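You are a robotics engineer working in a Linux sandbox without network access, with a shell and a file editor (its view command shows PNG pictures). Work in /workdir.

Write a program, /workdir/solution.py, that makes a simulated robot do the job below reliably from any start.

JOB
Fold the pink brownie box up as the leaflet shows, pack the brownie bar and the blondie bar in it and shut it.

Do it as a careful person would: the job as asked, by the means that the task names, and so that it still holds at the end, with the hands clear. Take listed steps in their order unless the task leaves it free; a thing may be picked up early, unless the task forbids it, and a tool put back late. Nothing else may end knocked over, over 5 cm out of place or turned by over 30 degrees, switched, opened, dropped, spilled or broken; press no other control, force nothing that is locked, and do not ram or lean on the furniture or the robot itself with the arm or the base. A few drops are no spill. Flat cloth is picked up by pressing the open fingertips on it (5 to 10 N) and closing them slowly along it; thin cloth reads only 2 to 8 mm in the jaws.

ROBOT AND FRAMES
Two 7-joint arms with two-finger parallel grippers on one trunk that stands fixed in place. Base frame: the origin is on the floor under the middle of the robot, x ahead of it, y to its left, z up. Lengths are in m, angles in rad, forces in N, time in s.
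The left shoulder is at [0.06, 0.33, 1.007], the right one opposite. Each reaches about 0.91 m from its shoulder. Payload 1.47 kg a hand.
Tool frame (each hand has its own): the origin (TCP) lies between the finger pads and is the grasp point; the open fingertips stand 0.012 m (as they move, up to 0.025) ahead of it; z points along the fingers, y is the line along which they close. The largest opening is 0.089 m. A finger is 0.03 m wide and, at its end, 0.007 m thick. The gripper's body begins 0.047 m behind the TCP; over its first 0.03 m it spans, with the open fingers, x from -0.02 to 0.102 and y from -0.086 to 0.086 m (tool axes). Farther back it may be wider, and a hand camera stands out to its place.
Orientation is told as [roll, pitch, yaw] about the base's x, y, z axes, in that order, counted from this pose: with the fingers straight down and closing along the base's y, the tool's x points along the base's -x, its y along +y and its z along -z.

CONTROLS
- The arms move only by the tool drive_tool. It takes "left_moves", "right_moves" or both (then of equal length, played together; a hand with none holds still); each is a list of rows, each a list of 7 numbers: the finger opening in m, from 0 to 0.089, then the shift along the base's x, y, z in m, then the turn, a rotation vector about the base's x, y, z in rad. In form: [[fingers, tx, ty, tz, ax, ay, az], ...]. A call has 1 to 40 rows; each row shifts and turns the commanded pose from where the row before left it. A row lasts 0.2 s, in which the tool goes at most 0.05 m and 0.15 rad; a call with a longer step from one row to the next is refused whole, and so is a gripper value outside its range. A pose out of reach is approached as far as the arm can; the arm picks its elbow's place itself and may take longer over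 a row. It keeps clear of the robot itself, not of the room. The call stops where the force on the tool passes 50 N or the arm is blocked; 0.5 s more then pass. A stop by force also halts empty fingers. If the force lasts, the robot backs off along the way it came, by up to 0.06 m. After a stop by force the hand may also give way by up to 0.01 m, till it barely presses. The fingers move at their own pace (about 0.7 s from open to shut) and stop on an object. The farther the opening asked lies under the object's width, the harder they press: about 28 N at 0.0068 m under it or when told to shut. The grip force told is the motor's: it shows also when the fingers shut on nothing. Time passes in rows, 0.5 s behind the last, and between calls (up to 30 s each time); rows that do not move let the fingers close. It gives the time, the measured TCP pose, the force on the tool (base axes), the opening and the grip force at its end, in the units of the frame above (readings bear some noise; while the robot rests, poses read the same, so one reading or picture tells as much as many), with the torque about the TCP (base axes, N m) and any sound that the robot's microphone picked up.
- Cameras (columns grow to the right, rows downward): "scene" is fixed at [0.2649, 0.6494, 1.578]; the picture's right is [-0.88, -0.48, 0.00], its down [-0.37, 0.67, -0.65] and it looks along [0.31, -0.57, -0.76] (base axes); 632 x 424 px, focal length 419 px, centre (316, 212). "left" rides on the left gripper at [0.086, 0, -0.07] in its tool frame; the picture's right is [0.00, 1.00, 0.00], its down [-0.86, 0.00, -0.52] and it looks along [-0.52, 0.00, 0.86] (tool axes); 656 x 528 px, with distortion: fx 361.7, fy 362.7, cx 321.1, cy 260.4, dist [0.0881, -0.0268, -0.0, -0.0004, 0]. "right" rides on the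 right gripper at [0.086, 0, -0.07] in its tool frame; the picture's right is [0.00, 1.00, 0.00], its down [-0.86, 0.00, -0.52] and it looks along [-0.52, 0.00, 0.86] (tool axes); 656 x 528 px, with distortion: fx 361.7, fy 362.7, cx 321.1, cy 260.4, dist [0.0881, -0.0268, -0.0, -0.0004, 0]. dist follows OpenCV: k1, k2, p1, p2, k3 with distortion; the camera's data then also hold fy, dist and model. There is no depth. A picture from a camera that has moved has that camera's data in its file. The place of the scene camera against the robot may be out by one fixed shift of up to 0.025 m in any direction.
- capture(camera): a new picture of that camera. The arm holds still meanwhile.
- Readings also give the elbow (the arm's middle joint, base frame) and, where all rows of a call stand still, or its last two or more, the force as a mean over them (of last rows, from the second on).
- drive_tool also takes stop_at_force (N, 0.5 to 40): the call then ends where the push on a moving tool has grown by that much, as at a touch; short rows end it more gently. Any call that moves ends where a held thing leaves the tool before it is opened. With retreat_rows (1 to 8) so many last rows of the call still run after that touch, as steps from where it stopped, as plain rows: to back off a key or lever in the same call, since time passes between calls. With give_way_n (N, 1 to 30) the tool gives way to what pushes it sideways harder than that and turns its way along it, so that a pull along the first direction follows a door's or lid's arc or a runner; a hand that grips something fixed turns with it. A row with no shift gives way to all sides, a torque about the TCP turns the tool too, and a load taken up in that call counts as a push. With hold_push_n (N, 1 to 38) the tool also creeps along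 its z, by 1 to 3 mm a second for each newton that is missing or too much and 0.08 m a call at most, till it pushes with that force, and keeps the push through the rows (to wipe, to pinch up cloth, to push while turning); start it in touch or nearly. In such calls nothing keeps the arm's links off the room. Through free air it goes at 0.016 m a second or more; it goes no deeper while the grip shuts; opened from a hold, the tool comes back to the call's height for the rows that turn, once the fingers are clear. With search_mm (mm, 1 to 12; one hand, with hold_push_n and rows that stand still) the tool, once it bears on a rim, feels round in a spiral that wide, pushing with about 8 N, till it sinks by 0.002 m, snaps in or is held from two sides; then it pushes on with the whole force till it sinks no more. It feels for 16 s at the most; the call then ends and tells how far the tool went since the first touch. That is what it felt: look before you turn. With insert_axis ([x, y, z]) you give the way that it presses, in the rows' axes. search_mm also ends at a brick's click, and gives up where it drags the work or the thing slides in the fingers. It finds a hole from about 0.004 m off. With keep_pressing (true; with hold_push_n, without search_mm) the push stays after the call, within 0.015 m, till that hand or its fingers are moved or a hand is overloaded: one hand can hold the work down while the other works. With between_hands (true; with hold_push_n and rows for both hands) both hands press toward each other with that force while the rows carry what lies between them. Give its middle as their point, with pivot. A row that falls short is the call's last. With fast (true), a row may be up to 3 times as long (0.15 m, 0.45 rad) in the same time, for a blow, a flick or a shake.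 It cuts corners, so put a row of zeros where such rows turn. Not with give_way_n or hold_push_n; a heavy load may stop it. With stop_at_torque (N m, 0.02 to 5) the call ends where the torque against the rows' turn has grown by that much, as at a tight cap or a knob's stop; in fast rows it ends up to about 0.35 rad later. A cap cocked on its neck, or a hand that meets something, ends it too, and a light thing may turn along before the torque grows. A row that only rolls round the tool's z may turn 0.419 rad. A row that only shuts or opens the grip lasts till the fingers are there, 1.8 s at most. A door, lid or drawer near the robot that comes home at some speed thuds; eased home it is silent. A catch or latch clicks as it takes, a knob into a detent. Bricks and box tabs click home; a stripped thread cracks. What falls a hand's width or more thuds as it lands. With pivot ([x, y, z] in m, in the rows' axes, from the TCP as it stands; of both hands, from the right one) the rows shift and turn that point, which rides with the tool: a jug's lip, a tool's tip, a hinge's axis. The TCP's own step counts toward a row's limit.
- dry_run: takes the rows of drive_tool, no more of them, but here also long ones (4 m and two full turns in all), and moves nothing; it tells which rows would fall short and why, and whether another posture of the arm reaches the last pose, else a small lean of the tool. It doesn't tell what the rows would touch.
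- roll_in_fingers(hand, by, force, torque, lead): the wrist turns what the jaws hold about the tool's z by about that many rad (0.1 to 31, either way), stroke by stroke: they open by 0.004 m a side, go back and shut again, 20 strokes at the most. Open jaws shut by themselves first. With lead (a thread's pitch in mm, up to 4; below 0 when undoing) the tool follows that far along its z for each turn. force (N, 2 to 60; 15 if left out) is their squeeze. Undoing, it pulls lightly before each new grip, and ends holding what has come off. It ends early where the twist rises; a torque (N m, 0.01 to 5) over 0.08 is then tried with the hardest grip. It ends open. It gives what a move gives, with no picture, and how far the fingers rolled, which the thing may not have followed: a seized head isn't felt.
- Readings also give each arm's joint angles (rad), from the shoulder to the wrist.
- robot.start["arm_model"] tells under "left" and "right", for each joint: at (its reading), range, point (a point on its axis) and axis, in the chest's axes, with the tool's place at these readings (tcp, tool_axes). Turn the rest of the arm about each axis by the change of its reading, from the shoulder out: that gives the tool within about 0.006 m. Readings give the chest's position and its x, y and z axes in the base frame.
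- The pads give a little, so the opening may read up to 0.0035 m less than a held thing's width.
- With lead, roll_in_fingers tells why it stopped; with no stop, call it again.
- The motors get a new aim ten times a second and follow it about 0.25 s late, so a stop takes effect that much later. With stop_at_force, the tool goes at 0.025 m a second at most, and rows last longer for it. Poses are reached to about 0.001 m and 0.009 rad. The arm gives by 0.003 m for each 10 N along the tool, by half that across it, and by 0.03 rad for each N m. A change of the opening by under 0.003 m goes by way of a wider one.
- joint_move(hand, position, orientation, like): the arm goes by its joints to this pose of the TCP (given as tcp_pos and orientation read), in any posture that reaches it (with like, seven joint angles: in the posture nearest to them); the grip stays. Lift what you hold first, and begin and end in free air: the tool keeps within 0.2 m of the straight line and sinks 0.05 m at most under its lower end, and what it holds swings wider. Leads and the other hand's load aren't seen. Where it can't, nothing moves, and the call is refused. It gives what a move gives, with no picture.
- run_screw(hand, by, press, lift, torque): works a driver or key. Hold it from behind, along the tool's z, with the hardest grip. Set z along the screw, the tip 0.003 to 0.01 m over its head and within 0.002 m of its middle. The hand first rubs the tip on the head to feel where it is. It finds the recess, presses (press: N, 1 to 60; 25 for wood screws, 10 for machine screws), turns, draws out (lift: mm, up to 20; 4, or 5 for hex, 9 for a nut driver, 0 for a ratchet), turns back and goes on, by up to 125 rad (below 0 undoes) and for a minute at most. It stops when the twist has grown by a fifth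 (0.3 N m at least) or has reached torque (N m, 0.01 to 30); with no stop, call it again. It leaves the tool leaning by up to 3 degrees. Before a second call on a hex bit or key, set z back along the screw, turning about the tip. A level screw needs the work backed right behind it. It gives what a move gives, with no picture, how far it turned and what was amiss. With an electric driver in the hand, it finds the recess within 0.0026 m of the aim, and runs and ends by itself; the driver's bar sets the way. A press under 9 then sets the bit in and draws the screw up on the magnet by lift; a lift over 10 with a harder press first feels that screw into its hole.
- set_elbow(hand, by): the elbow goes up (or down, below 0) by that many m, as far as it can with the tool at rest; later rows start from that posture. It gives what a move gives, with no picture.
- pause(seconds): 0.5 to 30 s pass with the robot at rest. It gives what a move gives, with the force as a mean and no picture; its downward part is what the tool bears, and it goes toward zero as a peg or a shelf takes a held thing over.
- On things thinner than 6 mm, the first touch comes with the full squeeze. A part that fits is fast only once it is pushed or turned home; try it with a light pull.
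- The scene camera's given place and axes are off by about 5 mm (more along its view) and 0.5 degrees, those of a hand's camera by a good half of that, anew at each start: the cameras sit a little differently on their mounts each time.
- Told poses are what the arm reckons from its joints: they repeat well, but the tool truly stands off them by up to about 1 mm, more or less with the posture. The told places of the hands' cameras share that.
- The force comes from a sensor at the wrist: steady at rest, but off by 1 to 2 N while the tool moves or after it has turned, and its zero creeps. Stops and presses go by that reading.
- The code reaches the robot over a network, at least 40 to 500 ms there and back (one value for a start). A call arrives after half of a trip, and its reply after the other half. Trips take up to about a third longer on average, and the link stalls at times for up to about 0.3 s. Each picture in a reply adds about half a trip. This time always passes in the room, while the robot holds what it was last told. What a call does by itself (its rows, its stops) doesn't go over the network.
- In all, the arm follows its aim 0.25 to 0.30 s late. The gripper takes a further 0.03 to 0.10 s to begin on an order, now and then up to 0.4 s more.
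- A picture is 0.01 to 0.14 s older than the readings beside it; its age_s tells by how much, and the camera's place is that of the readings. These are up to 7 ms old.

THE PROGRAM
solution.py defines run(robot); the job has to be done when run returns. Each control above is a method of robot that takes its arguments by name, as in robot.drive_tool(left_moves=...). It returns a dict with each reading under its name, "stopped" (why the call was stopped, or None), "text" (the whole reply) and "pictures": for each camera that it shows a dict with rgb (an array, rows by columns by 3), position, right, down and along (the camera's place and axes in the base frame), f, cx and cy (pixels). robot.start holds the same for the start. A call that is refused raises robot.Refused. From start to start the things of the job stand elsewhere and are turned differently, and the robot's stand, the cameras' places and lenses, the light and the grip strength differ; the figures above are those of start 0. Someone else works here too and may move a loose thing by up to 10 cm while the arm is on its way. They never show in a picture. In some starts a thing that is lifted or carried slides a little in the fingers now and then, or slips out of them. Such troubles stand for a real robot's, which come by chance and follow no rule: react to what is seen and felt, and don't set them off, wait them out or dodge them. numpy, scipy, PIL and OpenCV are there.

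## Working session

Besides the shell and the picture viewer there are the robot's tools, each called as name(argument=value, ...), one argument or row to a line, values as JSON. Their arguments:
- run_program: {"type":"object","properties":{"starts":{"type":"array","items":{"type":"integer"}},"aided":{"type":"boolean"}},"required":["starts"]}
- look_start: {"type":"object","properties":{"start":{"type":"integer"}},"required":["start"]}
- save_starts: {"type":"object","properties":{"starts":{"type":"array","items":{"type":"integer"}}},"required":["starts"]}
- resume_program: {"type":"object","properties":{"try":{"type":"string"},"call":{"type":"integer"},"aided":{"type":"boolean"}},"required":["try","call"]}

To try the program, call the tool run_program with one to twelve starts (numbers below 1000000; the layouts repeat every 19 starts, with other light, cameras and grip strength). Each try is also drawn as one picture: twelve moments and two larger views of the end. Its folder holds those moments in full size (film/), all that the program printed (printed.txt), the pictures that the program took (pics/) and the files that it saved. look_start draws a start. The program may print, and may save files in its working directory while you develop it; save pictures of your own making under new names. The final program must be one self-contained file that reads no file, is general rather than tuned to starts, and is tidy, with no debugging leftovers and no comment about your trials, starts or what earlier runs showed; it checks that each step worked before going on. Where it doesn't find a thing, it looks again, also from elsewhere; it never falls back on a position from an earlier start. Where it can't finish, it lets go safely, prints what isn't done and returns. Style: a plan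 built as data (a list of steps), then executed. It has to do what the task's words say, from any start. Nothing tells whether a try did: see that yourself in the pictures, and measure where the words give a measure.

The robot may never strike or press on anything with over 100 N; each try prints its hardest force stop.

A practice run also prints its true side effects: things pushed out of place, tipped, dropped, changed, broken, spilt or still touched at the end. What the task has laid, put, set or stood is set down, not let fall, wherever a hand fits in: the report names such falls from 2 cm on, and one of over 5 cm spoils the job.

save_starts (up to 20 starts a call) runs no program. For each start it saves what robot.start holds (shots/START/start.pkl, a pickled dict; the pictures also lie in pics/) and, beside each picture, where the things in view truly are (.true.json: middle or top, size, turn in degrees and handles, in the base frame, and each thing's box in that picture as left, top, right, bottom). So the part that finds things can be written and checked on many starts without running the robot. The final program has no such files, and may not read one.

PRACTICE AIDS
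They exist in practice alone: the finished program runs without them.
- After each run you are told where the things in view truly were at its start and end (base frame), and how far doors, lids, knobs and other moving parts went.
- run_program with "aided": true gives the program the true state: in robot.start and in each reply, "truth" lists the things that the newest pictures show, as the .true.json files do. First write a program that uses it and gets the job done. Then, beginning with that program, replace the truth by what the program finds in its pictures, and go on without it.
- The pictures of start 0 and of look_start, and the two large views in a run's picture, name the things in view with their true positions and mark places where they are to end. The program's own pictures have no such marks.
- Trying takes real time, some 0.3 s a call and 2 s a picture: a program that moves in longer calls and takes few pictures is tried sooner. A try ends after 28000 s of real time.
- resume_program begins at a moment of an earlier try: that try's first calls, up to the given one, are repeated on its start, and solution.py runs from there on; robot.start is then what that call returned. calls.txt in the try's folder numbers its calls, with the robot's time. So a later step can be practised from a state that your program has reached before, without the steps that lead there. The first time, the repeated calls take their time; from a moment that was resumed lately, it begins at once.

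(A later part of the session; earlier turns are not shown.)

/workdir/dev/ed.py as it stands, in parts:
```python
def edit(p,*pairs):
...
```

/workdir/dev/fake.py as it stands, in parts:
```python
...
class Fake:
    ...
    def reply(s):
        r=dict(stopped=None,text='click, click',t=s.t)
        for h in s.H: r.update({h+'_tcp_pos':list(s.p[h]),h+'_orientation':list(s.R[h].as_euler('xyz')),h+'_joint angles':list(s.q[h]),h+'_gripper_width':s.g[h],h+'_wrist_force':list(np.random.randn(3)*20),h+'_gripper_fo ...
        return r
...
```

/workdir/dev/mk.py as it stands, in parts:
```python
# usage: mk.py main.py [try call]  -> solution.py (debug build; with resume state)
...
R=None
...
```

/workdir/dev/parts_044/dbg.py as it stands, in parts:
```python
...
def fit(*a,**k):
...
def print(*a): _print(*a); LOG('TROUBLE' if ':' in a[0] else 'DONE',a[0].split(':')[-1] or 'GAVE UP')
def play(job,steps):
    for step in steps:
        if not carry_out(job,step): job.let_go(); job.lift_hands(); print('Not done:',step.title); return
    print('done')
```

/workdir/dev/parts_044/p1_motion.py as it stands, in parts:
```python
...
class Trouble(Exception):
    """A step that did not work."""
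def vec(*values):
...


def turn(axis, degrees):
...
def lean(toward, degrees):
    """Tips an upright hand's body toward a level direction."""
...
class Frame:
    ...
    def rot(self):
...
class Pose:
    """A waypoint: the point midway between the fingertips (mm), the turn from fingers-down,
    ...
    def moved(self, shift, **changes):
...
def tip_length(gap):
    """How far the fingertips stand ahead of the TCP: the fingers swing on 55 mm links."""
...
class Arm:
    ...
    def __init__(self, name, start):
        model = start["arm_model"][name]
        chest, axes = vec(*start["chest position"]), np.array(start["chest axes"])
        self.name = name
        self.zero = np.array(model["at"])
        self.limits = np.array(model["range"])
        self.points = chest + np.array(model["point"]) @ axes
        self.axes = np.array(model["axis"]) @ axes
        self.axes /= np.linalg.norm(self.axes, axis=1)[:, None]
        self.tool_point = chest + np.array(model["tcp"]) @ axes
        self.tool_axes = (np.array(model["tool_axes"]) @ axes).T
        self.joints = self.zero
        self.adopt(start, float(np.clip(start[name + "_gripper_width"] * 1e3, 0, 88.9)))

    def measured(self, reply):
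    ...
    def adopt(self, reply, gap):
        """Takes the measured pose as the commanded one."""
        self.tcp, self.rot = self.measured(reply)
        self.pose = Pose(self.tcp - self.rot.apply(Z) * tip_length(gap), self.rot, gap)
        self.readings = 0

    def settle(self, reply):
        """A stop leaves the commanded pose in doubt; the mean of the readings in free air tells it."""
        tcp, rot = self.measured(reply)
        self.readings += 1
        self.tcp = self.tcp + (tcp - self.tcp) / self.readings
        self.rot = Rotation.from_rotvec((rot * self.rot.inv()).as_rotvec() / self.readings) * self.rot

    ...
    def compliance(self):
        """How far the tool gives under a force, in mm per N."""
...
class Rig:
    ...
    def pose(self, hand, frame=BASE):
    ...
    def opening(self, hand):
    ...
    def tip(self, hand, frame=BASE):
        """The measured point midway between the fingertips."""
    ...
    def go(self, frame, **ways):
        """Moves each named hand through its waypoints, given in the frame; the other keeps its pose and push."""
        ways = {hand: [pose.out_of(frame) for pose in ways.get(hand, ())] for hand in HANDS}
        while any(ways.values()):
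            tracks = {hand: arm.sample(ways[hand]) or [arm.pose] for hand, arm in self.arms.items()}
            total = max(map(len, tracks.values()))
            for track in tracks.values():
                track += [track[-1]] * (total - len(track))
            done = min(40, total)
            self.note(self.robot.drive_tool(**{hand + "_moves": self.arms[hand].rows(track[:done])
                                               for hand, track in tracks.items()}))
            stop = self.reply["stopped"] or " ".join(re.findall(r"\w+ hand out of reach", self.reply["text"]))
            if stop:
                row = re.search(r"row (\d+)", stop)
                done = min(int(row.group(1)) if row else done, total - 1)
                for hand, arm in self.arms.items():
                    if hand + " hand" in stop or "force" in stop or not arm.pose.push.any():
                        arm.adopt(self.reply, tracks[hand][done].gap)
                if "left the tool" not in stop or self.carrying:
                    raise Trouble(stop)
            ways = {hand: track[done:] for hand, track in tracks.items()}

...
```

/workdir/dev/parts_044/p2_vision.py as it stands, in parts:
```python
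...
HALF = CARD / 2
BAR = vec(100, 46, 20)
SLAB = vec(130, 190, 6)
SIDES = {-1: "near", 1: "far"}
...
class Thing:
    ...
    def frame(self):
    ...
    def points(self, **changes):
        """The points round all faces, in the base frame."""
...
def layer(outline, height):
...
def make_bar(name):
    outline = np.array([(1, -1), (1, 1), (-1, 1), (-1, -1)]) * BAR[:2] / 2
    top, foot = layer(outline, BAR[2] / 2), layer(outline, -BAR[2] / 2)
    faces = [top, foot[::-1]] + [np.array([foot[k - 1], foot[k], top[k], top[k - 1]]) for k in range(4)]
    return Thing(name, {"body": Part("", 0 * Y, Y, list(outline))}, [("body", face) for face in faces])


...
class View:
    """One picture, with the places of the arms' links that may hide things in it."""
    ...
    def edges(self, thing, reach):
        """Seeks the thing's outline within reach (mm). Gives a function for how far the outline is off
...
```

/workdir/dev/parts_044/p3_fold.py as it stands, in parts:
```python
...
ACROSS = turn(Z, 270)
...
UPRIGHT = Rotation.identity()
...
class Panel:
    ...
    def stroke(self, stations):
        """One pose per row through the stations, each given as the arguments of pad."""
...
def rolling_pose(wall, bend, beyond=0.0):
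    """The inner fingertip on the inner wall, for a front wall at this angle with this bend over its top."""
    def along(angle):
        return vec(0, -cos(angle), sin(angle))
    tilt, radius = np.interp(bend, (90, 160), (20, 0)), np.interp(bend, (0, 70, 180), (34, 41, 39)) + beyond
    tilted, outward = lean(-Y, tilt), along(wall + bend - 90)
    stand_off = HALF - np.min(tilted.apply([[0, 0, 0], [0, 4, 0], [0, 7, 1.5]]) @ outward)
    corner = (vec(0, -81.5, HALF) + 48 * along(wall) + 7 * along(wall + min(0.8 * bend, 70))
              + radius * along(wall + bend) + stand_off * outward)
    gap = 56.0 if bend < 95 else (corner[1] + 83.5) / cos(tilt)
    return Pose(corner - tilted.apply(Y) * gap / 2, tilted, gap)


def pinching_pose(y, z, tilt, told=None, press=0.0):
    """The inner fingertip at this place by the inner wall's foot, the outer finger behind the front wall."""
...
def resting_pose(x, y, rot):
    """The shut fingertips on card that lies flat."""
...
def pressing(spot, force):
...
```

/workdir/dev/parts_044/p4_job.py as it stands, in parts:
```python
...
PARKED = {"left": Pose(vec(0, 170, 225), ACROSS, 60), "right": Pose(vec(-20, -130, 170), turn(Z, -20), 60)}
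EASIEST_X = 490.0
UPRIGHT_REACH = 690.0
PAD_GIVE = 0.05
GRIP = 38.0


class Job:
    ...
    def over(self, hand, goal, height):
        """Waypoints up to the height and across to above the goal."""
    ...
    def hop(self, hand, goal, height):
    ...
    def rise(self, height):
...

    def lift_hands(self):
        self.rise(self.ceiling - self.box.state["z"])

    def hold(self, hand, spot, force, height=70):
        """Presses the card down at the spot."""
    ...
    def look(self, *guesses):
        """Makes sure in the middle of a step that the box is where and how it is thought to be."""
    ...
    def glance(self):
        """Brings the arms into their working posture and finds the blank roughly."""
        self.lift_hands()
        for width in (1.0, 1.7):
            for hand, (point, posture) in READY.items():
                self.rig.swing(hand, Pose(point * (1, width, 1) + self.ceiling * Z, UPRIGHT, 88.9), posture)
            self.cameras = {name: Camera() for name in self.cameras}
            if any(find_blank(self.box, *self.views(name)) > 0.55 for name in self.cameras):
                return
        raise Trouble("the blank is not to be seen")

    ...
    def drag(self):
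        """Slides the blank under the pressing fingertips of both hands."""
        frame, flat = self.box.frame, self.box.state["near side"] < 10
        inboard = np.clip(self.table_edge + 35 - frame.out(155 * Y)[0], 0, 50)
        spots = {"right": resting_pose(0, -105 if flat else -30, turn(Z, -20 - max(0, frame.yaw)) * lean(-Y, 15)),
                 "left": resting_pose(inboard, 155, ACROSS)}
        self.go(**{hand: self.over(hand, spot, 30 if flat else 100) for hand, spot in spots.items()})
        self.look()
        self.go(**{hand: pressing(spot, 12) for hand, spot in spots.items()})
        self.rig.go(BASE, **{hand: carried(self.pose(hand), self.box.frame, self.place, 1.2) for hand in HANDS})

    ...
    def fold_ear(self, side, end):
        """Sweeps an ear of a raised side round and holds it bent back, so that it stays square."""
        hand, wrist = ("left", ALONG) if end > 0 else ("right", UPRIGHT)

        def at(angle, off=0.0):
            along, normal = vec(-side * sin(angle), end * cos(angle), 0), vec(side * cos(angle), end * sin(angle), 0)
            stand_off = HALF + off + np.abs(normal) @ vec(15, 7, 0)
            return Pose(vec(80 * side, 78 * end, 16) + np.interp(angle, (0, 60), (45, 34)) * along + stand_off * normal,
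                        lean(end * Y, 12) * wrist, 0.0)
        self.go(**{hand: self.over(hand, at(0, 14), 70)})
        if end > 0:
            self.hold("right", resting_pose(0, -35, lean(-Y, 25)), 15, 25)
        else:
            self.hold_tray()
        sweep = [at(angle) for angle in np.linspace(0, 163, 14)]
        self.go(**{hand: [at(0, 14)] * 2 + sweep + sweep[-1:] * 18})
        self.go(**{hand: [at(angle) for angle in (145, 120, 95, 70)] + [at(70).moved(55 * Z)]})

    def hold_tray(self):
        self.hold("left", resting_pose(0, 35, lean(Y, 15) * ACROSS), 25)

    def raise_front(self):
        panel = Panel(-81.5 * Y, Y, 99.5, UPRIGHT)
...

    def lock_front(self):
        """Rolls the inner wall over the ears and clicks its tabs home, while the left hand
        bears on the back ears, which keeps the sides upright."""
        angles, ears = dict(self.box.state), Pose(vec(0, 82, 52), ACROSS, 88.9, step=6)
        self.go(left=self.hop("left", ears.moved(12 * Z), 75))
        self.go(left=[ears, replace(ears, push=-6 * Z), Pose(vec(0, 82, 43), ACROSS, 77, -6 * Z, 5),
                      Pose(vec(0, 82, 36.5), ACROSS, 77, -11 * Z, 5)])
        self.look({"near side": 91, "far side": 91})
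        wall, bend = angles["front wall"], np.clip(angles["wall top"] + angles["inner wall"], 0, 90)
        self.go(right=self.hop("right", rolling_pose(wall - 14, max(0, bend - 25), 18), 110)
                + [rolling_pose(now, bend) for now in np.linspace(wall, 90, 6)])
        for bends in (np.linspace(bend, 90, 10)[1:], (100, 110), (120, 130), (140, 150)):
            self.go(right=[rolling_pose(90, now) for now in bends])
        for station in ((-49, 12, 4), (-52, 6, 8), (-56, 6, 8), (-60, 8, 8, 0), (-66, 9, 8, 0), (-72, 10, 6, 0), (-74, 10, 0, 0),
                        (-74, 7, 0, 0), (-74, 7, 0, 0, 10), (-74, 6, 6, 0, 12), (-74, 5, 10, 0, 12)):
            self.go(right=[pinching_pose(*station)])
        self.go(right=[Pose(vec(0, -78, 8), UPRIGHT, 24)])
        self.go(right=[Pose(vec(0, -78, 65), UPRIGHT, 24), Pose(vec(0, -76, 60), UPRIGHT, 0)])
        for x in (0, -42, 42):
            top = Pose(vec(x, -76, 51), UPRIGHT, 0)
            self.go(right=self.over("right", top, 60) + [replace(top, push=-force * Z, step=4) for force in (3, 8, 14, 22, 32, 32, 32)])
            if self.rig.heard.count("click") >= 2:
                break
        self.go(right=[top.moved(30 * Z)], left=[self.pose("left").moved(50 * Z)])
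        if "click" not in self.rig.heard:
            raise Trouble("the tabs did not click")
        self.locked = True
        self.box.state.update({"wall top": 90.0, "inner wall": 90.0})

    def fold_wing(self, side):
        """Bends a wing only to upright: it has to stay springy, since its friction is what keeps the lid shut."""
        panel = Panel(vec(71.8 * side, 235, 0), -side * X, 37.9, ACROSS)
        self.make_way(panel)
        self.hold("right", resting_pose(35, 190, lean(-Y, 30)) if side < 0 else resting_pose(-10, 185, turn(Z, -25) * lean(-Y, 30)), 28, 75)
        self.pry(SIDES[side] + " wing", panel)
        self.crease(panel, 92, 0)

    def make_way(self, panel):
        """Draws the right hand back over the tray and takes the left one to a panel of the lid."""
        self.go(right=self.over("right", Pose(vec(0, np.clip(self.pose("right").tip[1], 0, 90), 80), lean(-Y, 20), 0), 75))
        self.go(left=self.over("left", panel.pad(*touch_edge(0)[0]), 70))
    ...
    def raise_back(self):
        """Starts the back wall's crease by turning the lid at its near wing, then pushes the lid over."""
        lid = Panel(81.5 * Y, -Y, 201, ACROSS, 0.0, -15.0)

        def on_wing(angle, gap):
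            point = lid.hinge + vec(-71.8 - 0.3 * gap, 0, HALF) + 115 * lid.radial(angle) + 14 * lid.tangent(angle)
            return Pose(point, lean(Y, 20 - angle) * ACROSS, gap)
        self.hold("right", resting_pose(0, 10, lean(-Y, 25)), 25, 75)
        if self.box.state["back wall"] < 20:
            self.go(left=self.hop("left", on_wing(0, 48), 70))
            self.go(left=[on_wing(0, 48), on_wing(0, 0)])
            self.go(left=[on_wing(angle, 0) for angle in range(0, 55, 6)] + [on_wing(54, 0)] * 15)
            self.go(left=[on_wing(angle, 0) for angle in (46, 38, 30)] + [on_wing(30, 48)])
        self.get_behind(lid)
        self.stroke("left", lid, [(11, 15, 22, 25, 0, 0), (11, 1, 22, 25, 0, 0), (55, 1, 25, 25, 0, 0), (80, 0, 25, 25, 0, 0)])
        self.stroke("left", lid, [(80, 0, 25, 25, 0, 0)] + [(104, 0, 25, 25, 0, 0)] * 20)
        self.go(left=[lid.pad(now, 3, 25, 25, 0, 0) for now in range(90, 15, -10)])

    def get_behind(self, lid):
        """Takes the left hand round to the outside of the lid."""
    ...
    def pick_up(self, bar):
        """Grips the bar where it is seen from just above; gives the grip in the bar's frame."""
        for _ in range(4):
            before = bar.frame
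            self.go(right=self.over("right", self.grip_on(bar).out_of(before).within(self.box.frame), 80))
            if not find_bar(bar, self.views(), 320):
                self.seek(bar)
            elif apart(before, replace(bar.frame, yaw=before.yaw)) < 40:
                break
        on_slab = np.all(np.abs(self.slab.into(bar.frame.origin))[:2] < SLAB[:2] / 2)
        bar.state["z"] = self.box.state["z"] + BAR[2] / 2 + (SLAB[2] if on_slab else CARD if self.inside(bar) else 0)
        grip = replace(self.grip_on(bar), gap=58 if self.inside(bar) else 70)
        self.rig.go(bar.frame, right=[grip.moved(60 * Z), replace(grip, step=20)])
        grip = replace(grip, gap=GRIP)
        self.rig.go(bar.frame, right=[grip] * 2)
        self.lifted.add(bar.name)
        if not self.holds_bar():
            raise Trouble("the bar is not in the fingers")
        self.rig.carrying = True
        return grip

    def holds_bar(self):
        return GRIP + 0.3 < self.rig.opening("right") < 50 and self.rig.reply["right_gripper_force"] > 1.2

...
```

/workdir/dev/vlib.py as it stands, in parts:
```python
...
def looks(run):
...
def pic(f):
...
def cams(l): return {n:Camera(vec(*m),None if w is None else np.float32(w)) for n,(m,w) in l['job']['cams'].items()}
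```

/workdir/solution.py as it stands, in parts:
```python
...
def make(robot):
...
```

View /workdir/m.png

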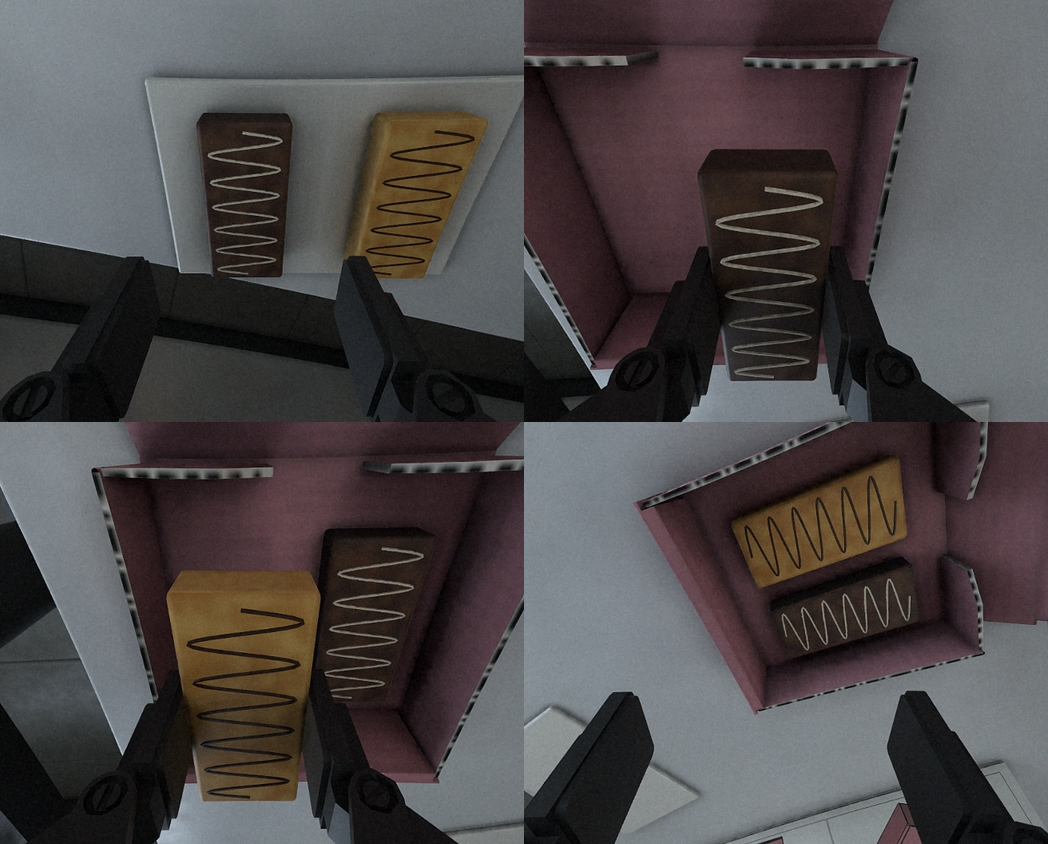

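```bash
cd /workdir/dev; cat vlib.py; sed -n 1,30p t10.py
```

```text
import pickle,json,time,sys,glob
exec(open('/workdir/dev/parts/p1_motion.py').read()+open('/workdir/dev/parts/p2_vision.py').read()+open('/workdir/dev/parts/p3_fold.py').read())
np.set_printoptions(precision=1,suppress=True,linewidth=200)
def overlay(v,rgb,things,k=1):
    im=cv2.resize(np.ascontiguousarray(rgb[:,:,::-1]),None,fx=k,fy=k,interpolation=cv2.INTER_CUBIC)
    for t in things:
        P=t.points(); px=(v.project(P)[0]+.5)*k-.5
        for f in v.silhouette(t,P)[1]:
            if len(f)>2: cv2.polylines(im,[(np.clip(px[f],-9999,9999)*8).astype('i4')],True,(255,80,0),1,cv2.LINE_AA,3)
        _,a,b=v.edges(t,3)[0].debug
        for p in a: cv2.circle(im,tuple(((p+.5)*k).astype(int).tolist()),1,(0,255,0),-1)
        for p in b: cv2.circle(im,tuple(((p+.5)*k).astype(int).tolist()),2,(0,0,255),-1)
    return im
def sheet(ims,cols,path='/workdir/m.png',k=1):
    h=max(i.shape[0] for i in ims); w=max(i.shape[1] for i in ims); W=np.zeros((h*-(-len(ims)//cols),w*cols,3),'u1')
    for n,i in enumerate(ims): W[n//cols*h:,n%cols*w:][:i.shape[0],:i.shape[1]]=i if i.ndim==3 else i[...,None]
    cv2.imwrite(path,cv2.resize(W,None,fx=k,fy=k,interpolation=cv2.INTER_AREA))
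def looks(run):
    d=glob.glob(f'/workdir/runs/{run}')[0]; st=pickle.load(open('/workdir/shots/%d/start.pkl'%(int(d.split('start')[-1])%19),'rb'))
    files=[f for f in sorted(glob.glob(d+'/pics/*.png'),key=lambda f:int(f.split('/')[-1].split('_')[0])) if '/000_' not in f]; out=[]
    L=list(map(eval,open(d+'/looks.txt'))); files=files[len(files)-sum(len(l['pics']) for l in L):]
    for l in L:
        A=[Arm(h,st) for h in HANDS]
        for a in A: a.joints=vec(*l['q'][a.name])
        l['links']=np.vstack([a.links() for a in A]); l['files']={c:files.pop(0) for c in l['pics']}; out.append(l)
        assert all(c in f for c,f in l['files'].items())
    return out
def pic(f):
    p=json.load(open(f[:-4]+'.json')); p['rgb']=cv2.imread(f)[:,:,::-1].copy(); return p
def cams(l): return {n:Camera(vec(*m),None if w is None else np.float32(w)) for n,(m,w) in l['job']['cams'].items()}
import vlib
from vlib import *
SH={'near side':'LS','far side':'RS','near front ear':'LFE','far front ear':'RFE','near back ear':'LBE','far back ear':'RBE','front wall':'FW','wall top':'WT','inner wall':'IW','back wall':'BW','lid':'LID','near wing':'LW','far wing':'RW','flap':'FL'}
F=[]; _fit=fit
def f2(*a,**k):
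    r=_fit(*a,**k); F.append((r[0].sum(),r[1].sum())); return r
vlib.fit=f2; rng=np.random.default_rng(0)
for run in sys.argv[2:]:
  R=[];T=time.time()
  for l in looks(run):
    if l['tag'] not in('look','see','bring','run'): continue
    C=cams(l); V=[View(C[c],pic(f),l['links']) for c,f in l['files'].items()]; e={k:v for k,v in (l['expected'] or {}).items() if k not in('wall top','inner wall')}
    b=make_box(); b.state=dict(l['job']['box']); d=0
    if sys.argv[1]=='m': d=rng.uniform(15,100); a=rng.uniform(0,7); b.state['x']+=d*np.cos(a); b.state['y']+=d*np.sin(a)
    F.clear(); ok=track(b,V,e); er=apart(b.frame,Frame(vec(*l['true'][:3]),l['true'][3])); m=max(F[1::2],key=lambda f:2*f[0]-f[1])
    da={k:(round(b.state[k]),round(l['angles'].get(SH[k],0))) for k in e if abs(b.state[k]-l['angles'].get(SH[k],0))>7}; R.append(m[0]/m[1])
    if not ok or er>6 or da or m[0]<70 or R[-1]<.8: print(' ',l['call'],l['tag'],round(d),ok,round(er,1),int(m[0]),int(m[1]),da)
  print(run,len(R),np.round(np.percentile(R,[10,50])*100),round((time.time()-T)/len(R),1),'s')
```

```bash
cd /workdir/dev; sed -i 's/^np.set_printoptions/array=np.array; inf=np.inf\nnp.set_printoptions/' vlib.py; cat > t11.py <<'E'
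import vlib
from vlib import *
for s in (1,2,5,11):
  for l in looks(f'044_start{s}'):
    if l['tag']!='pick_up': continue
    C=cams(l); V=[View(C[c],pic(f),l['links']) for c,f in l['files'].items() if c=='right']
    for n in ('brownie','blondie'):
        t=l['bars'].get(n+' bar')
        if not t or t['centre'][1]>0.03: continue
        best=[]
        for L in (88,92,96,100,104):
          for w in range(38,49):
            vlib.BAR[:2]=L,w; b=make_bar(n); b.state=dict(l['job']['bars'][n]); fit(b,V,{"x":10,"y":10,"yaw":10},(8,5))
            best.append((np.abs(V[0].edges(b,5)[0](b.points())).mean().round(2),L,w))
        print(s,l['call'],n,min(best),t['size'])
E
python3 t11.py
```

```text
1 344 brownie (np.float64(0.44), 96, 44) [0.1, 0.046, 0.02]
1 363 brownie (np.float64(0.45), 96, 42) [0.1, 0.046, 0.02]
1 363 blondie (np.float64(0.46), 104, 48) [0.1, 0.046, 0.02]
1 380 blondie (np.float64(0.24), 96, 45) [0.1, 0.046, 0.02]
2 340 blondie (np.float64(0.37), 100, 45) [0.1, 0.046, 0.02]
5 296 brownie (np.float64(0.56), 96, 46) [0.1, 0.046, 0.02]
5 313 blondie (np.float64(0.22), 96, 45) [0.1, 0.046, 0.02]
11 314 brownie (np.float64(0.36), 100, 44) [0.1, 0.046, 0.02]
11 314 blondie (np.float64(0.39), 100, 44) [0.1, 0.046, 0.02]
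11 332 blondie (np.float64(0.36), 100, 45) [0.1, 0.046, 0.02]
```

```bash
cd /workdir/dev; for s in 4 5 8 11 12 16; do echo -n "$s: "; awk '/^STEP 9/{p=1} /^STEP 10/{exit} p{print}' ../runs/044_start$s/log.txt | grep -v SEE | sed 's/.*lock_front //; s/lF\[[^]]*\]//; s/ [LR][A-Z]*=[0-9]*//g; s/ BW=[0-9]*//; s/r\[[^ ]* [^ ]* /z/; s/F\[[^ ]* [^ ]* /F/' | tail -n +6 | tr -d ']' | tr '\n' '|'; echo; done; cat ed.py
```

```text
4: z40g51 F8  WT=69 IW=28|z31.4g42 F8  IW=54|z17.7g30 F2  FW=88 WT=94|z13g36 F1  WT=97 IW=52|z8g37 F1  IW=55|z8g34 F-1  IW=59|z10.6g13 F4  tilt2 FW=90 WT=70 IW=110|z11.7g12 F3  tilt2|z12.1g10 F2  tilt2|z7.5g9 F-1 |z6g9 F0 |z6g9 F9 |z5.5g11 F10  WT=78 IW=103|z4.5g14 F10  WT=80 IW=101 heard: click, click|z7.8g24 F0 |z59.6g0 F0 |z49.5g0 F29  WT=94 IW=86|l[3.6 84.2 90.3g77 F1 z79.4g0 F[-0 -1 -0 IW=84|
5: z38.2g50 F7  WT=71 IW=30|z24.2g40 F3  WT=98|z17.6g30 F4  IW=52|z11.7g37 F3 |z6.8g37 F4  IW=56|z6.8g34 F1 |z8.6g14 F4  WT=72 IW=108|z9.8g13 F4 |z9.6g12 F3 |z8.1g9 F-1 |z6.4g9 F3 |z6.3g9 F12 |z5.7g12 F12  WT=80 IW=100 heard: click, click|z4.9g14 F12 |z6.8g24 F1  IW=99|z57.9g0 F1 |z50.6g0 F32  WT=94 IW=87|l[2.4 82.8 89.1g76 F-0 z79.2g0 F[-0 -0 1|
8: z38.1g50 F7  WT=70 IW=30|z24.6g40 F2  FW=88 WT=91 IW=36|z18.5g30 F4  WT=97 IW=48|z13.4g37 F3 |z8.7g37 F3  IW=56|z7.2g33 F0  IW=60|z9.2g14 F3  FW=90 WT=72 IW=108|z10.4g13 F3 |z10.1g12 F2 |z7.8g9 F-0 |z7.3g9 F3 |z7.3g9 F13 |z6.4g12 F14  WT=80 IW=101 heard: click, click|z5.7g14 F14 |z7.5g24 F0  IW=99|z58.7g0 F0 |z49g0 F29  WT=94 IW=86|l[1.5 82 90.7g77 F-4 z79.9g0 F[0 -0 0|253 #141 rise l[1.1 85.5 114g77 F-4 z110.6g0 F[0 -0 0|254 #142 park z169.5g60 F1|258 #144 park l[2 170.5 228.5g60 F-4|
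11: z37.2g49 F6  WT=71 IW=32|z24.9g40 F3  FW=88 WT=95|z18.2g30 F4  WT=98 IW=48|z13.6g37 F2 |z8.1g37 F1  IW=56|z7.9g33 F0  IW=60|z9.2g14 F2  FW=90 WT=72 IW=108|z11.1g13 F3  tilt2|z11.1g11 F2  tilt2|z7.8g9 F-2 |z6.1g9 F0 |z5.4g9 F9 |z4.5g12 F11  WT=75 IW=105|z3.7g14 F11 |z6.9g24 F0  WT=77 IW=102|z59.4g0 F0 |z49.8g0 F29  WT=94 IW=87 heard: click, click|l[3.2 82.1 90.6g76 F0 z80.6g0 F[0 0 0|
12: z38.4g50 F6  WT=70 IW=31|z28.1g41 F4  WT=79 IW=46|z19.3g30 F3  FW=88 WT=97 IW=48|z13.6g37 F2 |z10.1g37 F3  IW=54|z8.4g33 F-1  WT=91 IW=66|z10.7g13 F3  tilt2 FW=90 WT=70 IW=110|z12.1g12 F3  tilt2|z11.6g11 F2  tilt2|z7.7g9 F-1 |z6.3g9 F-1 |z6g9 F9 |z5g12 F11  WT=78 IW=102|z4.2g14 F9  heard: click, click|z7.8g24 F-0  IW=100|z59.7g0 F-0 |z50g0 F29  WT=94 IW=87|l[5.1 79.4 94.9g77 F-1 z80.8g0 F[-0 0 -0|268 #141 rise l[6.7 86.9 118.9g77 F-1 z109.8g0 F[-0 -0 0|269 #142 park z169.7g60 F-0|272 #143 park l[5 169 233.5g60 F-1|
16: z38g51 F7  WT=69 IW=30|z29.9g44 F8  IW=56|z18.3g30 F2  FW=88 WT=85 IW=62|z12.9g37 F0  WT=88 IW=60|z8.4g37 F0  WT=92|z7.5g34 F-0  IW=62|z9.5g13 F2  FW=90 WT=70 IW=110|z11.2g12 F2  tilt2|z11.7g10 F2  tilt2|z7.1g9 F-2 |z5.6g9 F-0 |z5.4g9 F8 |z4.7g12 F10  WT=76 IW=105|z3.8g14 F9 |z7g24 F-0  IW=102|z58.6g0 F-1 |z49.6g0 F29  WT=94 IW=87 heard: click, click|l[2.8 81.5 90.6g76 F-0 z80.1g0 F[-0 -0 -1|248 #153 rise l[3.7 87.4 114g76 F0 z109.5g0 F[-0 -1 -1|250 #154 park z170.4g60 F-1|252 #155 park l[2 169.6 229g60 F0|
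def edit(p,*pairs):
    p='/workdir/dev/parts/'+p; s=open(p).read()
    for a,b in pairs:
        if isinstance(a,tuple):
            i=s.index(a[0]); j=s.index(a[1],i) if a[1] else len(s); s=s[:i]+b+s[j:]
        else:
            assert s.count(a)==1,(s.count(a),a); s=s.replace(a,b)
    open(p,'w').write(s)
```

```bash
cd /workdir/dev; cat > e1.py <<'E'
from ed import edit
edit('p1_motion.py',
("        self.joints = self.zero\n","        self.joints, self.unloaded = self.zero, vec(*start[name + \"_wrist_force\"])\n"),
(("        \"\"\"Takes the measured pose as the commanded one.","        self.readings = 0"),
'''        """Takes the measured pose, less the arm's give under its load, as the commanded one."""
        tcp, self.rot = self.measured(reply)
        self.tcp = tcp - self.compliance() @ (reply[self.name + "_wrist_force"] - self.unloaded)
        self.pose = Pose(tcp - self.rot.apply(Z) * tip_length(gap), self.rot, gap)
'''),
("        self.readings += 1\n","        self.unloaded = vec(*reply[self.name + \"_wrist_force\"])\n        self.readings += 1\n"),
('''                    if hand + " hand" in stop or "force" in stop or not arm.pose.push.any():
                        arm.adopt(self.reply, tracks[hand][done].gap)
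''','''                    arm.adopt(self.reply, tracks[hand][done].gap)
'''))
edit('p2_vision.py',
("BAR = vec(100, 46, 20)\n","BAR_LENGTH, BAR_HEIGHT = 100.0, 20.0\nBAR_WIDTHS = {\"brownie\": 42.0, \"blondie\": 46.0}\n"),
("* BAR[:2] / 2","* vec(BAR_LENGTH, BAR_WIDTHS[name]) / 2"),
("layer(outline, BAR[2] / 2), layer(outline, -BAR[2] / 2)","layer(outline, BAR_HEIGHT / 2), layer(outline, -BAR_HEIGHT / 2)"))
edit('p3_fold.py',
("7 * along(wall + min(0.8 * bend, 70))","7 * along(wall + np.interp(bend, (0, 88, 110, 135), (0, 70, 70, 105)))"))
s=open('parts/p4_job.py').read().replace('BAR[2]','BAR_HEIGHT'); open('parts/p4_job.py','w').write(s)
edit('p4_job.py',
("GRIP = 38.0\n","SQUEEZE = 8.0\n"),
('''    def lift_hands(self):
        self.rise(self.ceiling - self.box.state["z"])

''',''),
("        self.lift_hands()\n        for width","        self.rise(self.ceiling - self.box.state[\"z\"])\n        for width"),
("job.lift_hands()","job.rise(110)"),
("resting_pose(0, -105 if flat else -30, turn(Z, -20 - max(0, frame.yaw)) * lean(-Y, 15))","resting_pose(0, -105 if flat else -5, turn(Z, -20 - max(0, frame.yaw)) * lean(-Y, 15 if flat else 8))"),
(("    def lock_front(self):","    def fold_wing"),'''    def lock_front(self):
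        """Makes the front a double wall while the left hand bears on the back ears, which keeps the sides upright."""
        ears = Pose(vec(0, 82, 52), ACROSS, 88.9, step=6)
        self.go(left=self.hop("left", ears.moved(12 * Z), 75))
        self.go(left=[ears, replace(ears, push=-6 * Z), Pose(vec(0, 82, 43), ACROSS, 77, -6 * Z, 5),
                      Pose(vec(0, 82, 36.5), ACROSS, 77, -11 * Z, 5)])
        self.look({"near side": 91, "far side": 91})
        if not self.clicks():
            self.roll_inner_wall()
            self.seat_tabs()
        for x in (0, -42, 42):
            top = Pose(vec(x, -76, 51), UPRIGHT, 0)
            self.go(right=self.over("right", top, 60) + [replace(top, push=-force * Z, step=4) for force in (3, 8, 14, 22, 32, 32, 32)])
            if self.clicks() >= 2:
                break
        self.go(right=[top.moved(30 * Z)], left=self.over("left", self.pose("left"), 85))
        if not self.clicks():
            raise Trouble("the tabs did not click")
        self.locked = True
        self.box.state.update(DOUBLE_WALL)

    def clicks(self):
        return self.rig.heard.count("click")

    def roll_inner_wall(self):
        """Stands the front wall up, rolls the inner wall over the ears and pinches the two together."""
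        wall, bend = self.box.state["front wall"], max(0, self.box.state["wall top"] + self.box.state["inner wall"])
        if bend < 40:
            way = [rolling_pose(wall - 14, max(0, bend - 25), 18)] + [rolling_pose(now, bend) for now in np.linspace(wall, 90, 6)]
        else:
            way = Panel(-81.5 * Y, Y, 49, UPRIGHT, 88.0, 44.0).stroke([(max(14, wall - 15), 14, 9, 20, 0, 0), (max(20, wall), 2, 9, 20, 0, 0),
                                                                       (90, 0, 12, 20, 0, 0)])
            bend = 90
        self.go(right=self.hop("right", way[0], 110) + way[1:])
        for bends in (np.linspace(bend, 90, 10)[1:], (100, 110), (120, 130), (140, 150)):
            self.go(right=[rolling_pose(90, now) for now in bends])
        for station in ((-49, 12, 4), (-52, 6, 8), (-56, 6, 8), (-60, 8, 8, 0), (-66, 9, 8, 0), (-72, 10, 6, 0), (-74, 10, 0, 0), (-74, 7, 0, 0)):
            self.go(right=[pinching_pose(*station)])
        if self.rig.opening("right") > 14:
            raise Trouble("the double wall does not close")

    def seat_tabs(self):
        """Rocks the pinched wall while pressing it down, which draws the tabs into their slots; failing a click, with a higher grip."""
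        for height, press in ((7, 12), (13, 16), (16, 24)):
            if height > 7:
                self.go(left=[] if self.pose("left").tip[2] < 10 else self.over("left", TRAY_SPOT, 64) + pressing(TRAY_SPOT, 10))
                self.go(right=[pinching_pose(-72, 8, 0, 16)] * 2 + [pinching_pose(-72, height + 2, 0, 16)] * 2)
                self.go(right=[pinching_pose(-74, height, 0, 0)])
            for station in ((height, 0, 0, press - 2), (height - 1, 6, 0, press), (height - 2, 10, 0, press)):
                self.go(right=[pinching_pose(-74, *station)])
            if self.clicks():
                break
        self.go(right=[Pose(vec(0, -78, height + 1), UPRIGHT, 24)])
        self.go(right=[Pose(vec(0, -78, 70), UPRIGHT, 30)])
        if not self.clicks():
            self.look(DOUBLE_WALL, {"front wall": 54, "wall top": 50, "inner wall": 70})
            if self.box.state["front wall"] < 80:
                raise Trouble("the tabs did not find their slots")

'''),
("EASIEST_X = 490.0\n",'TRAY_SPOT = resting_pose(0, 35, lean(Y, 15) * ACROSS)\nDOUBLE_WALL = {"front wall": 90.0, "wall top": 90.0, "inner wall": 90.0}\nEASIEST_X = 490.0\n'),
('''    def hold_tray(self):
        self.hold("left", resting_pose(0, 35, lean(Y, 15) * ACROSS), 25)

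''',''),
("            self.hold_tray()\n        sweep","            self.hold(\"left\", TRAY_SPOT, 25)\n        sweep"),
("        self.hold_tray()\n","        self.hold(\"left\", TRAY_SPOT, 25)\n"),
('''resting_pose(0, 10, lean(-Y, 25)), 25, 75)
''','''resting_pose(0, 10, lean(-Y, 25)), 10, 75)
        firmly = [replace(self.pose("right"), push=-25 * Z)]
'''),
('''            self.go(left=[on_wing(0, 48), on_wing(0, 0)])
            self.go(left=[on_wing(angle, 0) for angle in range(0, 55, 6)] + [on_wing(54, 0)] * 15)
''','''            self.go(left=[on_wing(0, gap) for gap in range(48, -1, -8)])
            self.go(left=[on_wing(angle, 0) for angle in (0, *range(0, 55, 6))] + [on_wing(54, 0)] * 15, right=firmly)
'''),
("        self.get_behind(lid)\n","        self.get_behind(lid)\n        self.go(right=firmly)\n"),
("        grip = replace(grip, gap=GRIP)\n        self.rig.go(bar.frame, right=[grip] * 2)","        grip = replace(grip, gap=BAR_WIDTHS[bar.name] - SQUEEZE)\n        self.rig.go(bar.frame, right=[grip] * 5)"),
('return GRIP + 0.3 < self.rig.opening("right") < 50 and self.rig.reply["right_gripper_force"] > 1.2','return 1.5 < self.rig.opening("right") - self.pose("right").gap < SQUEEZE + 4'),
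)
edit('dbg.py',("job.lift_hands()","job.rise(110)"))
E
python3 e1.py; sed -i 's/^R=None/R=None\nclass Frame:\n    def __init__(s,origin,yaw): s.o,s.y=origin,yaw\n    def __repr__(s): return f"Frame(vec(*{s.o}),{float(s.y)})"\nimport numpy as np\narray=list; inf=1e9/' mk.py; cat all.sh; sh all.sh x 2>&1 | tail -25 | cut -c1-200
```

```text
export OMP_NUM_THREADS=1 OPENBLAS_NUM_THREADS=1; cd /workdir/dev; (python3 reach.py 'range(0,10)' $1 > /tmp/a.txt 2>&1 &  python3 reach.py 'range(10,19)' $1 >/tmp/b.txt 2>&1; wait; cat /tmp/a.txt /tmp/b.txt) | sed 's/\[\[.*\]\]//' | awk 'NF>2'
6 385  8front:rj7=13
11 385  0urvey:lj7=7
12 387  8front:rj7=15
```

```bash
cd /workdir/dev; cat > m1.py <<'E'
def run(robot):
    job=make(robot)
    for station in ((-52, 6, 8), (-56, 6, 8), (-60, 8, 8, 0), (-66, 9, 8, 0), (-72, 10, 6, 0), (-74, 10, 0, 0), (-74, 7, 0, 0)):
        job.go(right=[pinching_pose(*station)])
    job.seat_tabs()
    top = Pose(vec(0, -76, 51), UPRIGHT, 0)
    job.go(right=job.over("right", top, 60) + [replace(top, push=-force * Z, step=4) for force in (3, 8, 14, 22, 32, 32, 32)])
    job.go(right=[top.moved(30 * Z)], left=job.over("left", job.pose("left"), 85))
E
python3 mk.py m1.py 044_start10 163 && python3 -c "import ast;ast.parse(open('/workdir/solution.py').read());exec(open('/workdir/solution.py').read())"
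```

```text
(no output)
```

resume_program(
  try="044_start10",
  call=163,
  aided=true,
)

```text
start 10: the program crashed; ended at 286 s after 26 calls; force stops 0; side effects: bake box is still touched; picture: runs/045_start10/film.png
truly, at the start (base frame, m): pink brownie box middle [0.577, 0.106, 0.785], turned 26.0 degrees; brownie bar middle [0.671, -0.231, 0.8], turned 92.0 degrees; pink brownie box inside top [0.576, 0.107, 0.787], turned 26.0 degrees; blondie bar middle [0.581, -0.234, 0.8], turned 92.0 degrees; pink brownie box left back ear middle [0.441, 0.157, 0.785], turned to 0.0 degrees (shut 90.0, open 0.0); pink brownie box left side middle [0.486, 0.062, 0.785], turned to -0.0 degrees (shut 90.0, open 0.0); pink brownie box back wall middle [0.531, 0.201, 0.785], turned to -0.0 degrees (shut 90.0, open 0.0); pink brownie box left lid wing middle [0.405, 0.255, 0.785], turned to 0.0 degrees (shut 90.0, open 0.0); pink brownie box lid middle [0.488, 0.292, 0.785], turned to -0.0 degrees (shut 90.0, open 0.0); pink brownie box left front ear middle [0.533, -0.035, 0.785], turned to -0.0 degrees (shut 90.0, open 0.0); pink brownie box right back ear middle [0.622, 0.244, 0.785], turned to 0.0 degrees (shut 90.0, open 0.0); pink brownie box front wall middle [0.623, 0.01, 0.785], turned to -0.0 degrees (shut 90.0, open 0.0); pink brownie box right side middle [0.668, 0.149, 0.785], turned to -0.0 degrees (shut 90.0, open 0.0); pink brownie box right lid wing middle [0.568, 0.333, 0.785], turned to 0.0 degrees (shut 90.0, open 0.0); pink brownie box lid flap middle [0.447, 0.378, 0.785], turned to 0.0 degrees (shut 90.0, open 0.0); pink brownie box wall top middle [0.634, -0.015, 0.785], turned to -0.0 degrees (shut 90.0, open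 0.0)
truly, at the end (base frame, m): pink brownie box middle [0.503, 0.151, 0.785], turned -3.0 degrees; brownie bar middle [0.671, -0.231, 0.8], turned 92.0 degrees; pink brownie box inside top [0.503, 0.153, 0.787], turned -3.0 degrees; pink brownie box inner wall middle [0.498, 0.063, 0.838], turned to 70.9 degrees (shut 90.0, open 0.0); pink brownie box wall top middle [0.496, 0.04, 0.827], turned to 37.3 degrees (shut 90.0, open 0.0); pink brownie box left back ear middle [0.453, 0.232, 0.814], turned to 90.5 degrees (shut 90.0, open 0.0); pink brownie box right back ear middle [0.562, 0.224, 0.814], turned to 93.2 degrees (shut 90.0, open 0.0); pink brownie box back wall middle [0.509, 0.257, 0.785], turned to 0.2 degrees (shut 90.0, open 0.0); pink brownie box front wall middle [0.497, 0.055, 0.804], turned to 52.3 degrees (shut 90.0, open 0.0); pink brownie box left front ear middle [0.446, 0.075, 0.814], turned to 87.1 degrees (shut 90.0, open 0.0); pink brownie box right front ear middle [0.551, 0.069, 0.814], turned to 87.3 degrees (shut 90.0, open 0.0); pink brownie box left side middle [0.422, 0.156, 0.809], turned to 78.9 degrees (shut 90.0, open 0.0); pink brownie box right side middle [0.584, 0.146, 0.809], turned to 78.5 degrees (shut 90.0, open 0.0); pink brownie box lid middle [0.515, 0.357, 0.785], turned to -0.2 degrees (shut 90.0, open 0.0); pink brownie box left lid wing middle [0.425, 0.365, 0.785], turned to 0.3 degrees (shut 90.0, open 0.0); pink brownie box right lid wing middle [0.606, 0.355, 0.785], turned to 0.2 degrees (shut 90.0, open 0.0)
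truly, parts that move: pink brownie box left back ear turns from 90 (shut) to 0 (open) degrees: 0 at the start, -0.5 to 158.5 on the way, 90.5 at the end; pink brownie box left side turns from 90 (shut) to 0 (open) degrees: -0 at the start, -0 to 134.4 on the way, 78.9 at the end; pink brownie box back wall turns from 90 (shut) to 0 (open) degrees: -0 at the start, -0.1 to 2.5 on the way, 0.2 at the end; pink brownie box left lid wing turns from 90 (shut) to 0 (open) degrees: 0 at the start, 0 to 0.4 on the way, 0.3 at the end; pink brownie box lid turns from 90 (shut) to 0 (open) degrees: -0 at the start, -0.3 to 0.1 on the way, -0.2 at the end; pink brownie box left front ear turns from 90 (shut) to 0 (open) degrees: -0 at the start, -0.5 to 157.9 on the way, 87.1 at the end; pink brownie box right back ear turns from 90 (shut) to 0 (open) degrees: 0 at the start, -0.1 to 163.3 on the way, 93.2 at the end; pink brownie box front wall turns from 90 (shut) to 0 (open) degrees: -0 at the start, -0 to 90.6 on the way, 52.3 at the end
Traceback (most recent call last):
  File "solution.py", line 1397, in run
    job.seat_tabs()
    ~~~~~~~~~~~~~^^
  File "solution.py", line 1056, in seat_tabs
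    raise Trouble("the tabs did not find their slots")
<run_path>.Trouble: the tabs did not find their slots
```

```bash
cd /workdir; cut -c1-170 runs/045*/log.txt
```

```text
261 #164 run r[-0.9 -68.3 9.4]g38 F[-0 1 2] lF[-1 3 9] LS=92 RS=92 LFE=90 RFE=92 LBE=93 RBE=95 FW=90 WT=68 IW=80
262 #165 run r[-1.3 -70.5 8]g33 F[0 3 0] lF[-2 2 9] IW=86
263 #166 run r[0.8 -76.3 10.5]g13 F[-3 -7 4] lF[-1 4 9] tilt2 RFE=90 LBE=98 RBE=100 WT=65 IW=114 BW=2
264 #167 run r[-0.1 -75.7 11.9]g12 F[0 -0 3] lF[-1 3 9] tilt2
265 #168 run r[-0.8 -75.9 12.3]g10 F[-0 4 2] lF[-1 3 9] tilt2
266 #169 run r[-1.3 -77.7 7.4]g9 F[-0 1 -3] lF[-1 1 9] LBE=95 RBE=96 WT=64
266 #170 run r[-0.7 -77.8 6.1]g9 F[-1 0 -1] lF[-0 1 8]
267 #171 seat_tabs r[-0.7 -78 5.1]g9 F[2 2 6] lF[-0 1 8] BW=0
268 #172 seat_tabs r[-0.7 -78.8 4.9]g11 F[-0 -1 9] lF[-0 1 9]
269 #173 seat_tabs r[-0.7 -80 4.2]g14 F[0 -1 7] lF[-0 1 8]
272 #174 seat_tabs l[0.2 35.3 6]g0 F[-1 0 10] rF[1 0 6] LBE=90 RBE=93
274 #175 seat_tabs r[-1.4 -75.8 15.2]g16 F[-0 3 -1] lF[-3 1 11] LS=90 RS=90 WT=56
275 #176 seat_tabs r[-1.3 -77.6 15.1]g9 F[-2 -0 4] lF[-2 2 11] LS=89 RS=89 WT=59 IW=120
276 #177 seat_tabs r[-1.2 -77.6 15]g9 F[-3 -1 17] lF[-2 2 11]
277 #178 seat_tabs r[-1.2 -78.2 14.5]g10 F[-5 -3 20] lF[-2 1 11]
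278 #179 seat_tabs r[-1.1 -79.5 14.3]g13 F[-4 -3 20] lF[-2 1 11]
278 #179 seat_tabs l[0.3 35.4 5.9]g0 F[-2 1 11] rF[-4 -3 20]
279 #180 seat_tabs r[-1.3 -76.3 18]g17 F[-0 2 -0] lF[-2 1 11] WT=55 IW=115
280 #181 seat_tabs r[-1 -77.5 17.3]g9 F[-1 1 3] lF[-3 2 11] WT=58 IW=121
281 #182 seat_tabs r[-1 -77.4 16.9]g9 F[-3 -0 24] lF[-2 2 10] WT=60 IW=120
282 #183 seat_tabs r[-0.9 -78 16.9]g10 F[-3 -2 26] lF[-1 1 10]
283 #184 seat_tabs r[-0.8 -79.2 16.6]g12 F[-4 -4 26] lF[-2 2 11]
285 #185 seat_tabs r[-0.5 -76.4 17.2]g24 F[-1 2 1] lF[-2 2 11] WT=55 IW=109
286 #186 seat_tabs r[-1 -77.8 69.9]g30 F[-0 0 0] lF[-2 1 11] LS=79 RS=79 LFE=87 RFE=87 FW=52 WT=37 IW=71
  SEE at[500.3 152.2 784. ]-4.5 ERR[-2.8  1.   0.2]-1.0 {'front wall': 50, 'wall top': 35, 'inner wall': 70}  [(252, 335), (247, 329), (232, 320), (231, 324)]
```

```bash
cd /workdir/dev; cat > m1.py <<'E'
def run(robot):
    job=make(robot)
    job.go(left=job.over("left", TRAY_SPOT, 64) + pressing(TRAY_SPOT, 10))
    for station in ((-46, 9, 4),(-52, 6, 8), (-56, 6, 8), (-60, 8, 8, 0), (-66, 9, 8, 0), (-72, 10, 6, 0), (-74, 10, 0, 0), (-74, 7, 0, 0),(-74, 7, 0, 0, 10), (-74, 6, 6, 0, 12), (-74, 5, 10, 0, 12)):
        job.go(right=[pinching_pose(*station)])
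    job.go(right=[Pose(vec(0, -78, 8), UPRIGHT, 24)])
E
python3 mk.py m1.py 044_start10 163
```

```text
(no output)
```

resume_program(
  try="044_start10",
  call=163,
  aided=true,
)

```text
start 10: the program ran to its end; ended at 277 s after 13 calls; force stops 0; side effects: bake box is still touched; bake box inner is still touched; picture: runs/046_start10/film.png
truly, at the start (base frame, m): pink brownie box middle [0.577, 0.106, 0.785], turned 26.0 degrees; brownie bar middle [0.671, -0.231, 0.8], turned 92.0 degrees; pink brownie box inside top [0.576, 0.107, 0.787], turned 26.0 degrees; blondie bar middle [0.581, -0.234, 0.8], turned 92.0 degrees; pink brownie box left back ear middle [0.441, 0.157, 0.785], turned to 0.0 degrees (shut 90.0, open 0.0); pink brownie box left side middle [0.486, 0.062, 0.785], turned to -0.0 degrees (shut 90.0, open 0.0); pink brownie box back wall middle [0.531, 0.201, 0.785], turned to -0.0 degrees (shut 90.0, open 0.0); pink brownie box left lid wing middle [0.405, 0.255, 0.785], turned to 0.0 degrees (shut 90.0, open 0.0); pink brownie box lid middle [0.488, 0.292, 0.785], turned to -0.0 degrees (shut 90.0, open 0.0); pink brownie box left front ear middle [0.533, -0.035, 0.785], turned to -0.0 degrees (shut 90.0, open 0.0); pink brownie box right back ear middle [0.622, 0.244, 0.785], turned to 0.0 degrees (shut 90.0, open 0.0); pink brownie box front wall middle [0.623, 0.01, 0.785], turned to -0.0 degrees (shut 90.0, open 0.0); pink brownie box right side middle [0.668, 0.149, 0.785], turned to -0.0 degrees (shut 90.0, open 0.0); pink brownie box right lid wing middle [0.568, 0.333, 0.785], turned to 0.0 degrees (shut 90.0, open 0.0); pink brownie box lid flap middle [0.447, 0.378, 0.785], turned to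 0.0 degrees (shut 90.0, open 0.0); pink brownie box wall top middle [0.634, -0.015, 0.785], turned to -0.0 degrees (shut 90.0, open 0.0)
truly, at the end (base frame, m): pink brownie box middle [0.503, 0.151, 0.785], turned -4.0 degrees; brownie bar middle [0.671, -0.231, 0.8], turned 92.0 degrees; pink brownie box inside top [0.503, 0.153, 0.787], turned -4.0 degrees; pink brownie box inner wall middle [0.498, 0.08, 0.813], turned to 110.4 degrees (shut 90.0, open 0.0); pink brownie box front wall middle [0.497, 0.07, 0.809], turned to 89.4 degrees (shut 90.0, open 0.0); pink brownie box wall top middle [0.497, 0.072, 0.835], turned to 58.0 degrees (shut 90.0, open 0.0); pink brownie box left front ear middle [0.449, 0.076, 0.81], turned to 89.5 degrees (shut 90.0, open 0.0); pink brownie box left back ear middle [0.457, 0.232, 0.81], turned to 90.4 degrees (shut 90.0, open 0.0); pink brownie box right back ear middle [0.558, 0.225, 0.81], turned to 93.2 degrees (shut 90.0, open 0.0); pink brownie box back wall middle [0.509, 0.257, 0.785], turned to 0.1 degrees (shut 90.0, open 0.0); pink brownie box left side middle [0.425, 0.156, 0.809], turned to 87.8 degrees (shut 90.0, open 0.0); pink brownie box right side middle [0.58, 0.146, 0.809], turned to 87.8 degrees (shut 90.0, open 0.0); pink brownie box lid middle [0.516, 0.357, 0.785], turned to -0.1 degrees (shut 90.0, open 0.0); pink brownie box left lid wing middle [0.426, 0.366, 0.785], turned to 0.4 degrees (shut 90.0, open 0.0); pink brownie box right lid wing middle [0.606, 0.354, 0.785], turned to 0.2 degrees (shut 90.0, open 0.0); pink brownie box lid flap middle [0.522, 0.453, 0.785], turned to 0.3 degrees (shut 90.0, open 0.0)
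truly, parts that move: pink brownie box left back ear turns from 90 (shut) to 0 (open) degrees: 0 at the start, 0 to 92.9 on the way, 90.4 at the end; pink brownie box left side turns from 90 (shut) to 0 (open) degrees: -0 at the start, -0 to 91.8 on the way, 87.8 at the end; pink brownie box back wall turns from 90 (shut) to 0 (open) degrees: -0 at the start, -0 to 1.1 on the way, 0.1 at the end; pink brownie box left lid wing turns from 90 (shut) to 0 (open) degrees: 0 at the start, 0 to 0.4 on the way, 0.4 at the end; pink brownie box lid turns from 90 (shut) to 0 (open) degrees: -0 at the start, -0.1 to -0 on the way, -0.1 at the end; pink brownie box left front ear turns from 90 (shut) to 0 (open) degrees: -0 at the start, -0 to 90.5 on the way, 89.5 at the end; pink brownie box right back ear turns from 90 (shut) to 0 (open) degrees: 0 at the start, 0 to 95.1 on the way, 93.2 at the end; pink brownie box front wall turns from 90 (shut) to 0 (open) degrees: -0 at the start, -0 to 90.5 on the way, 89.4 at the end
```

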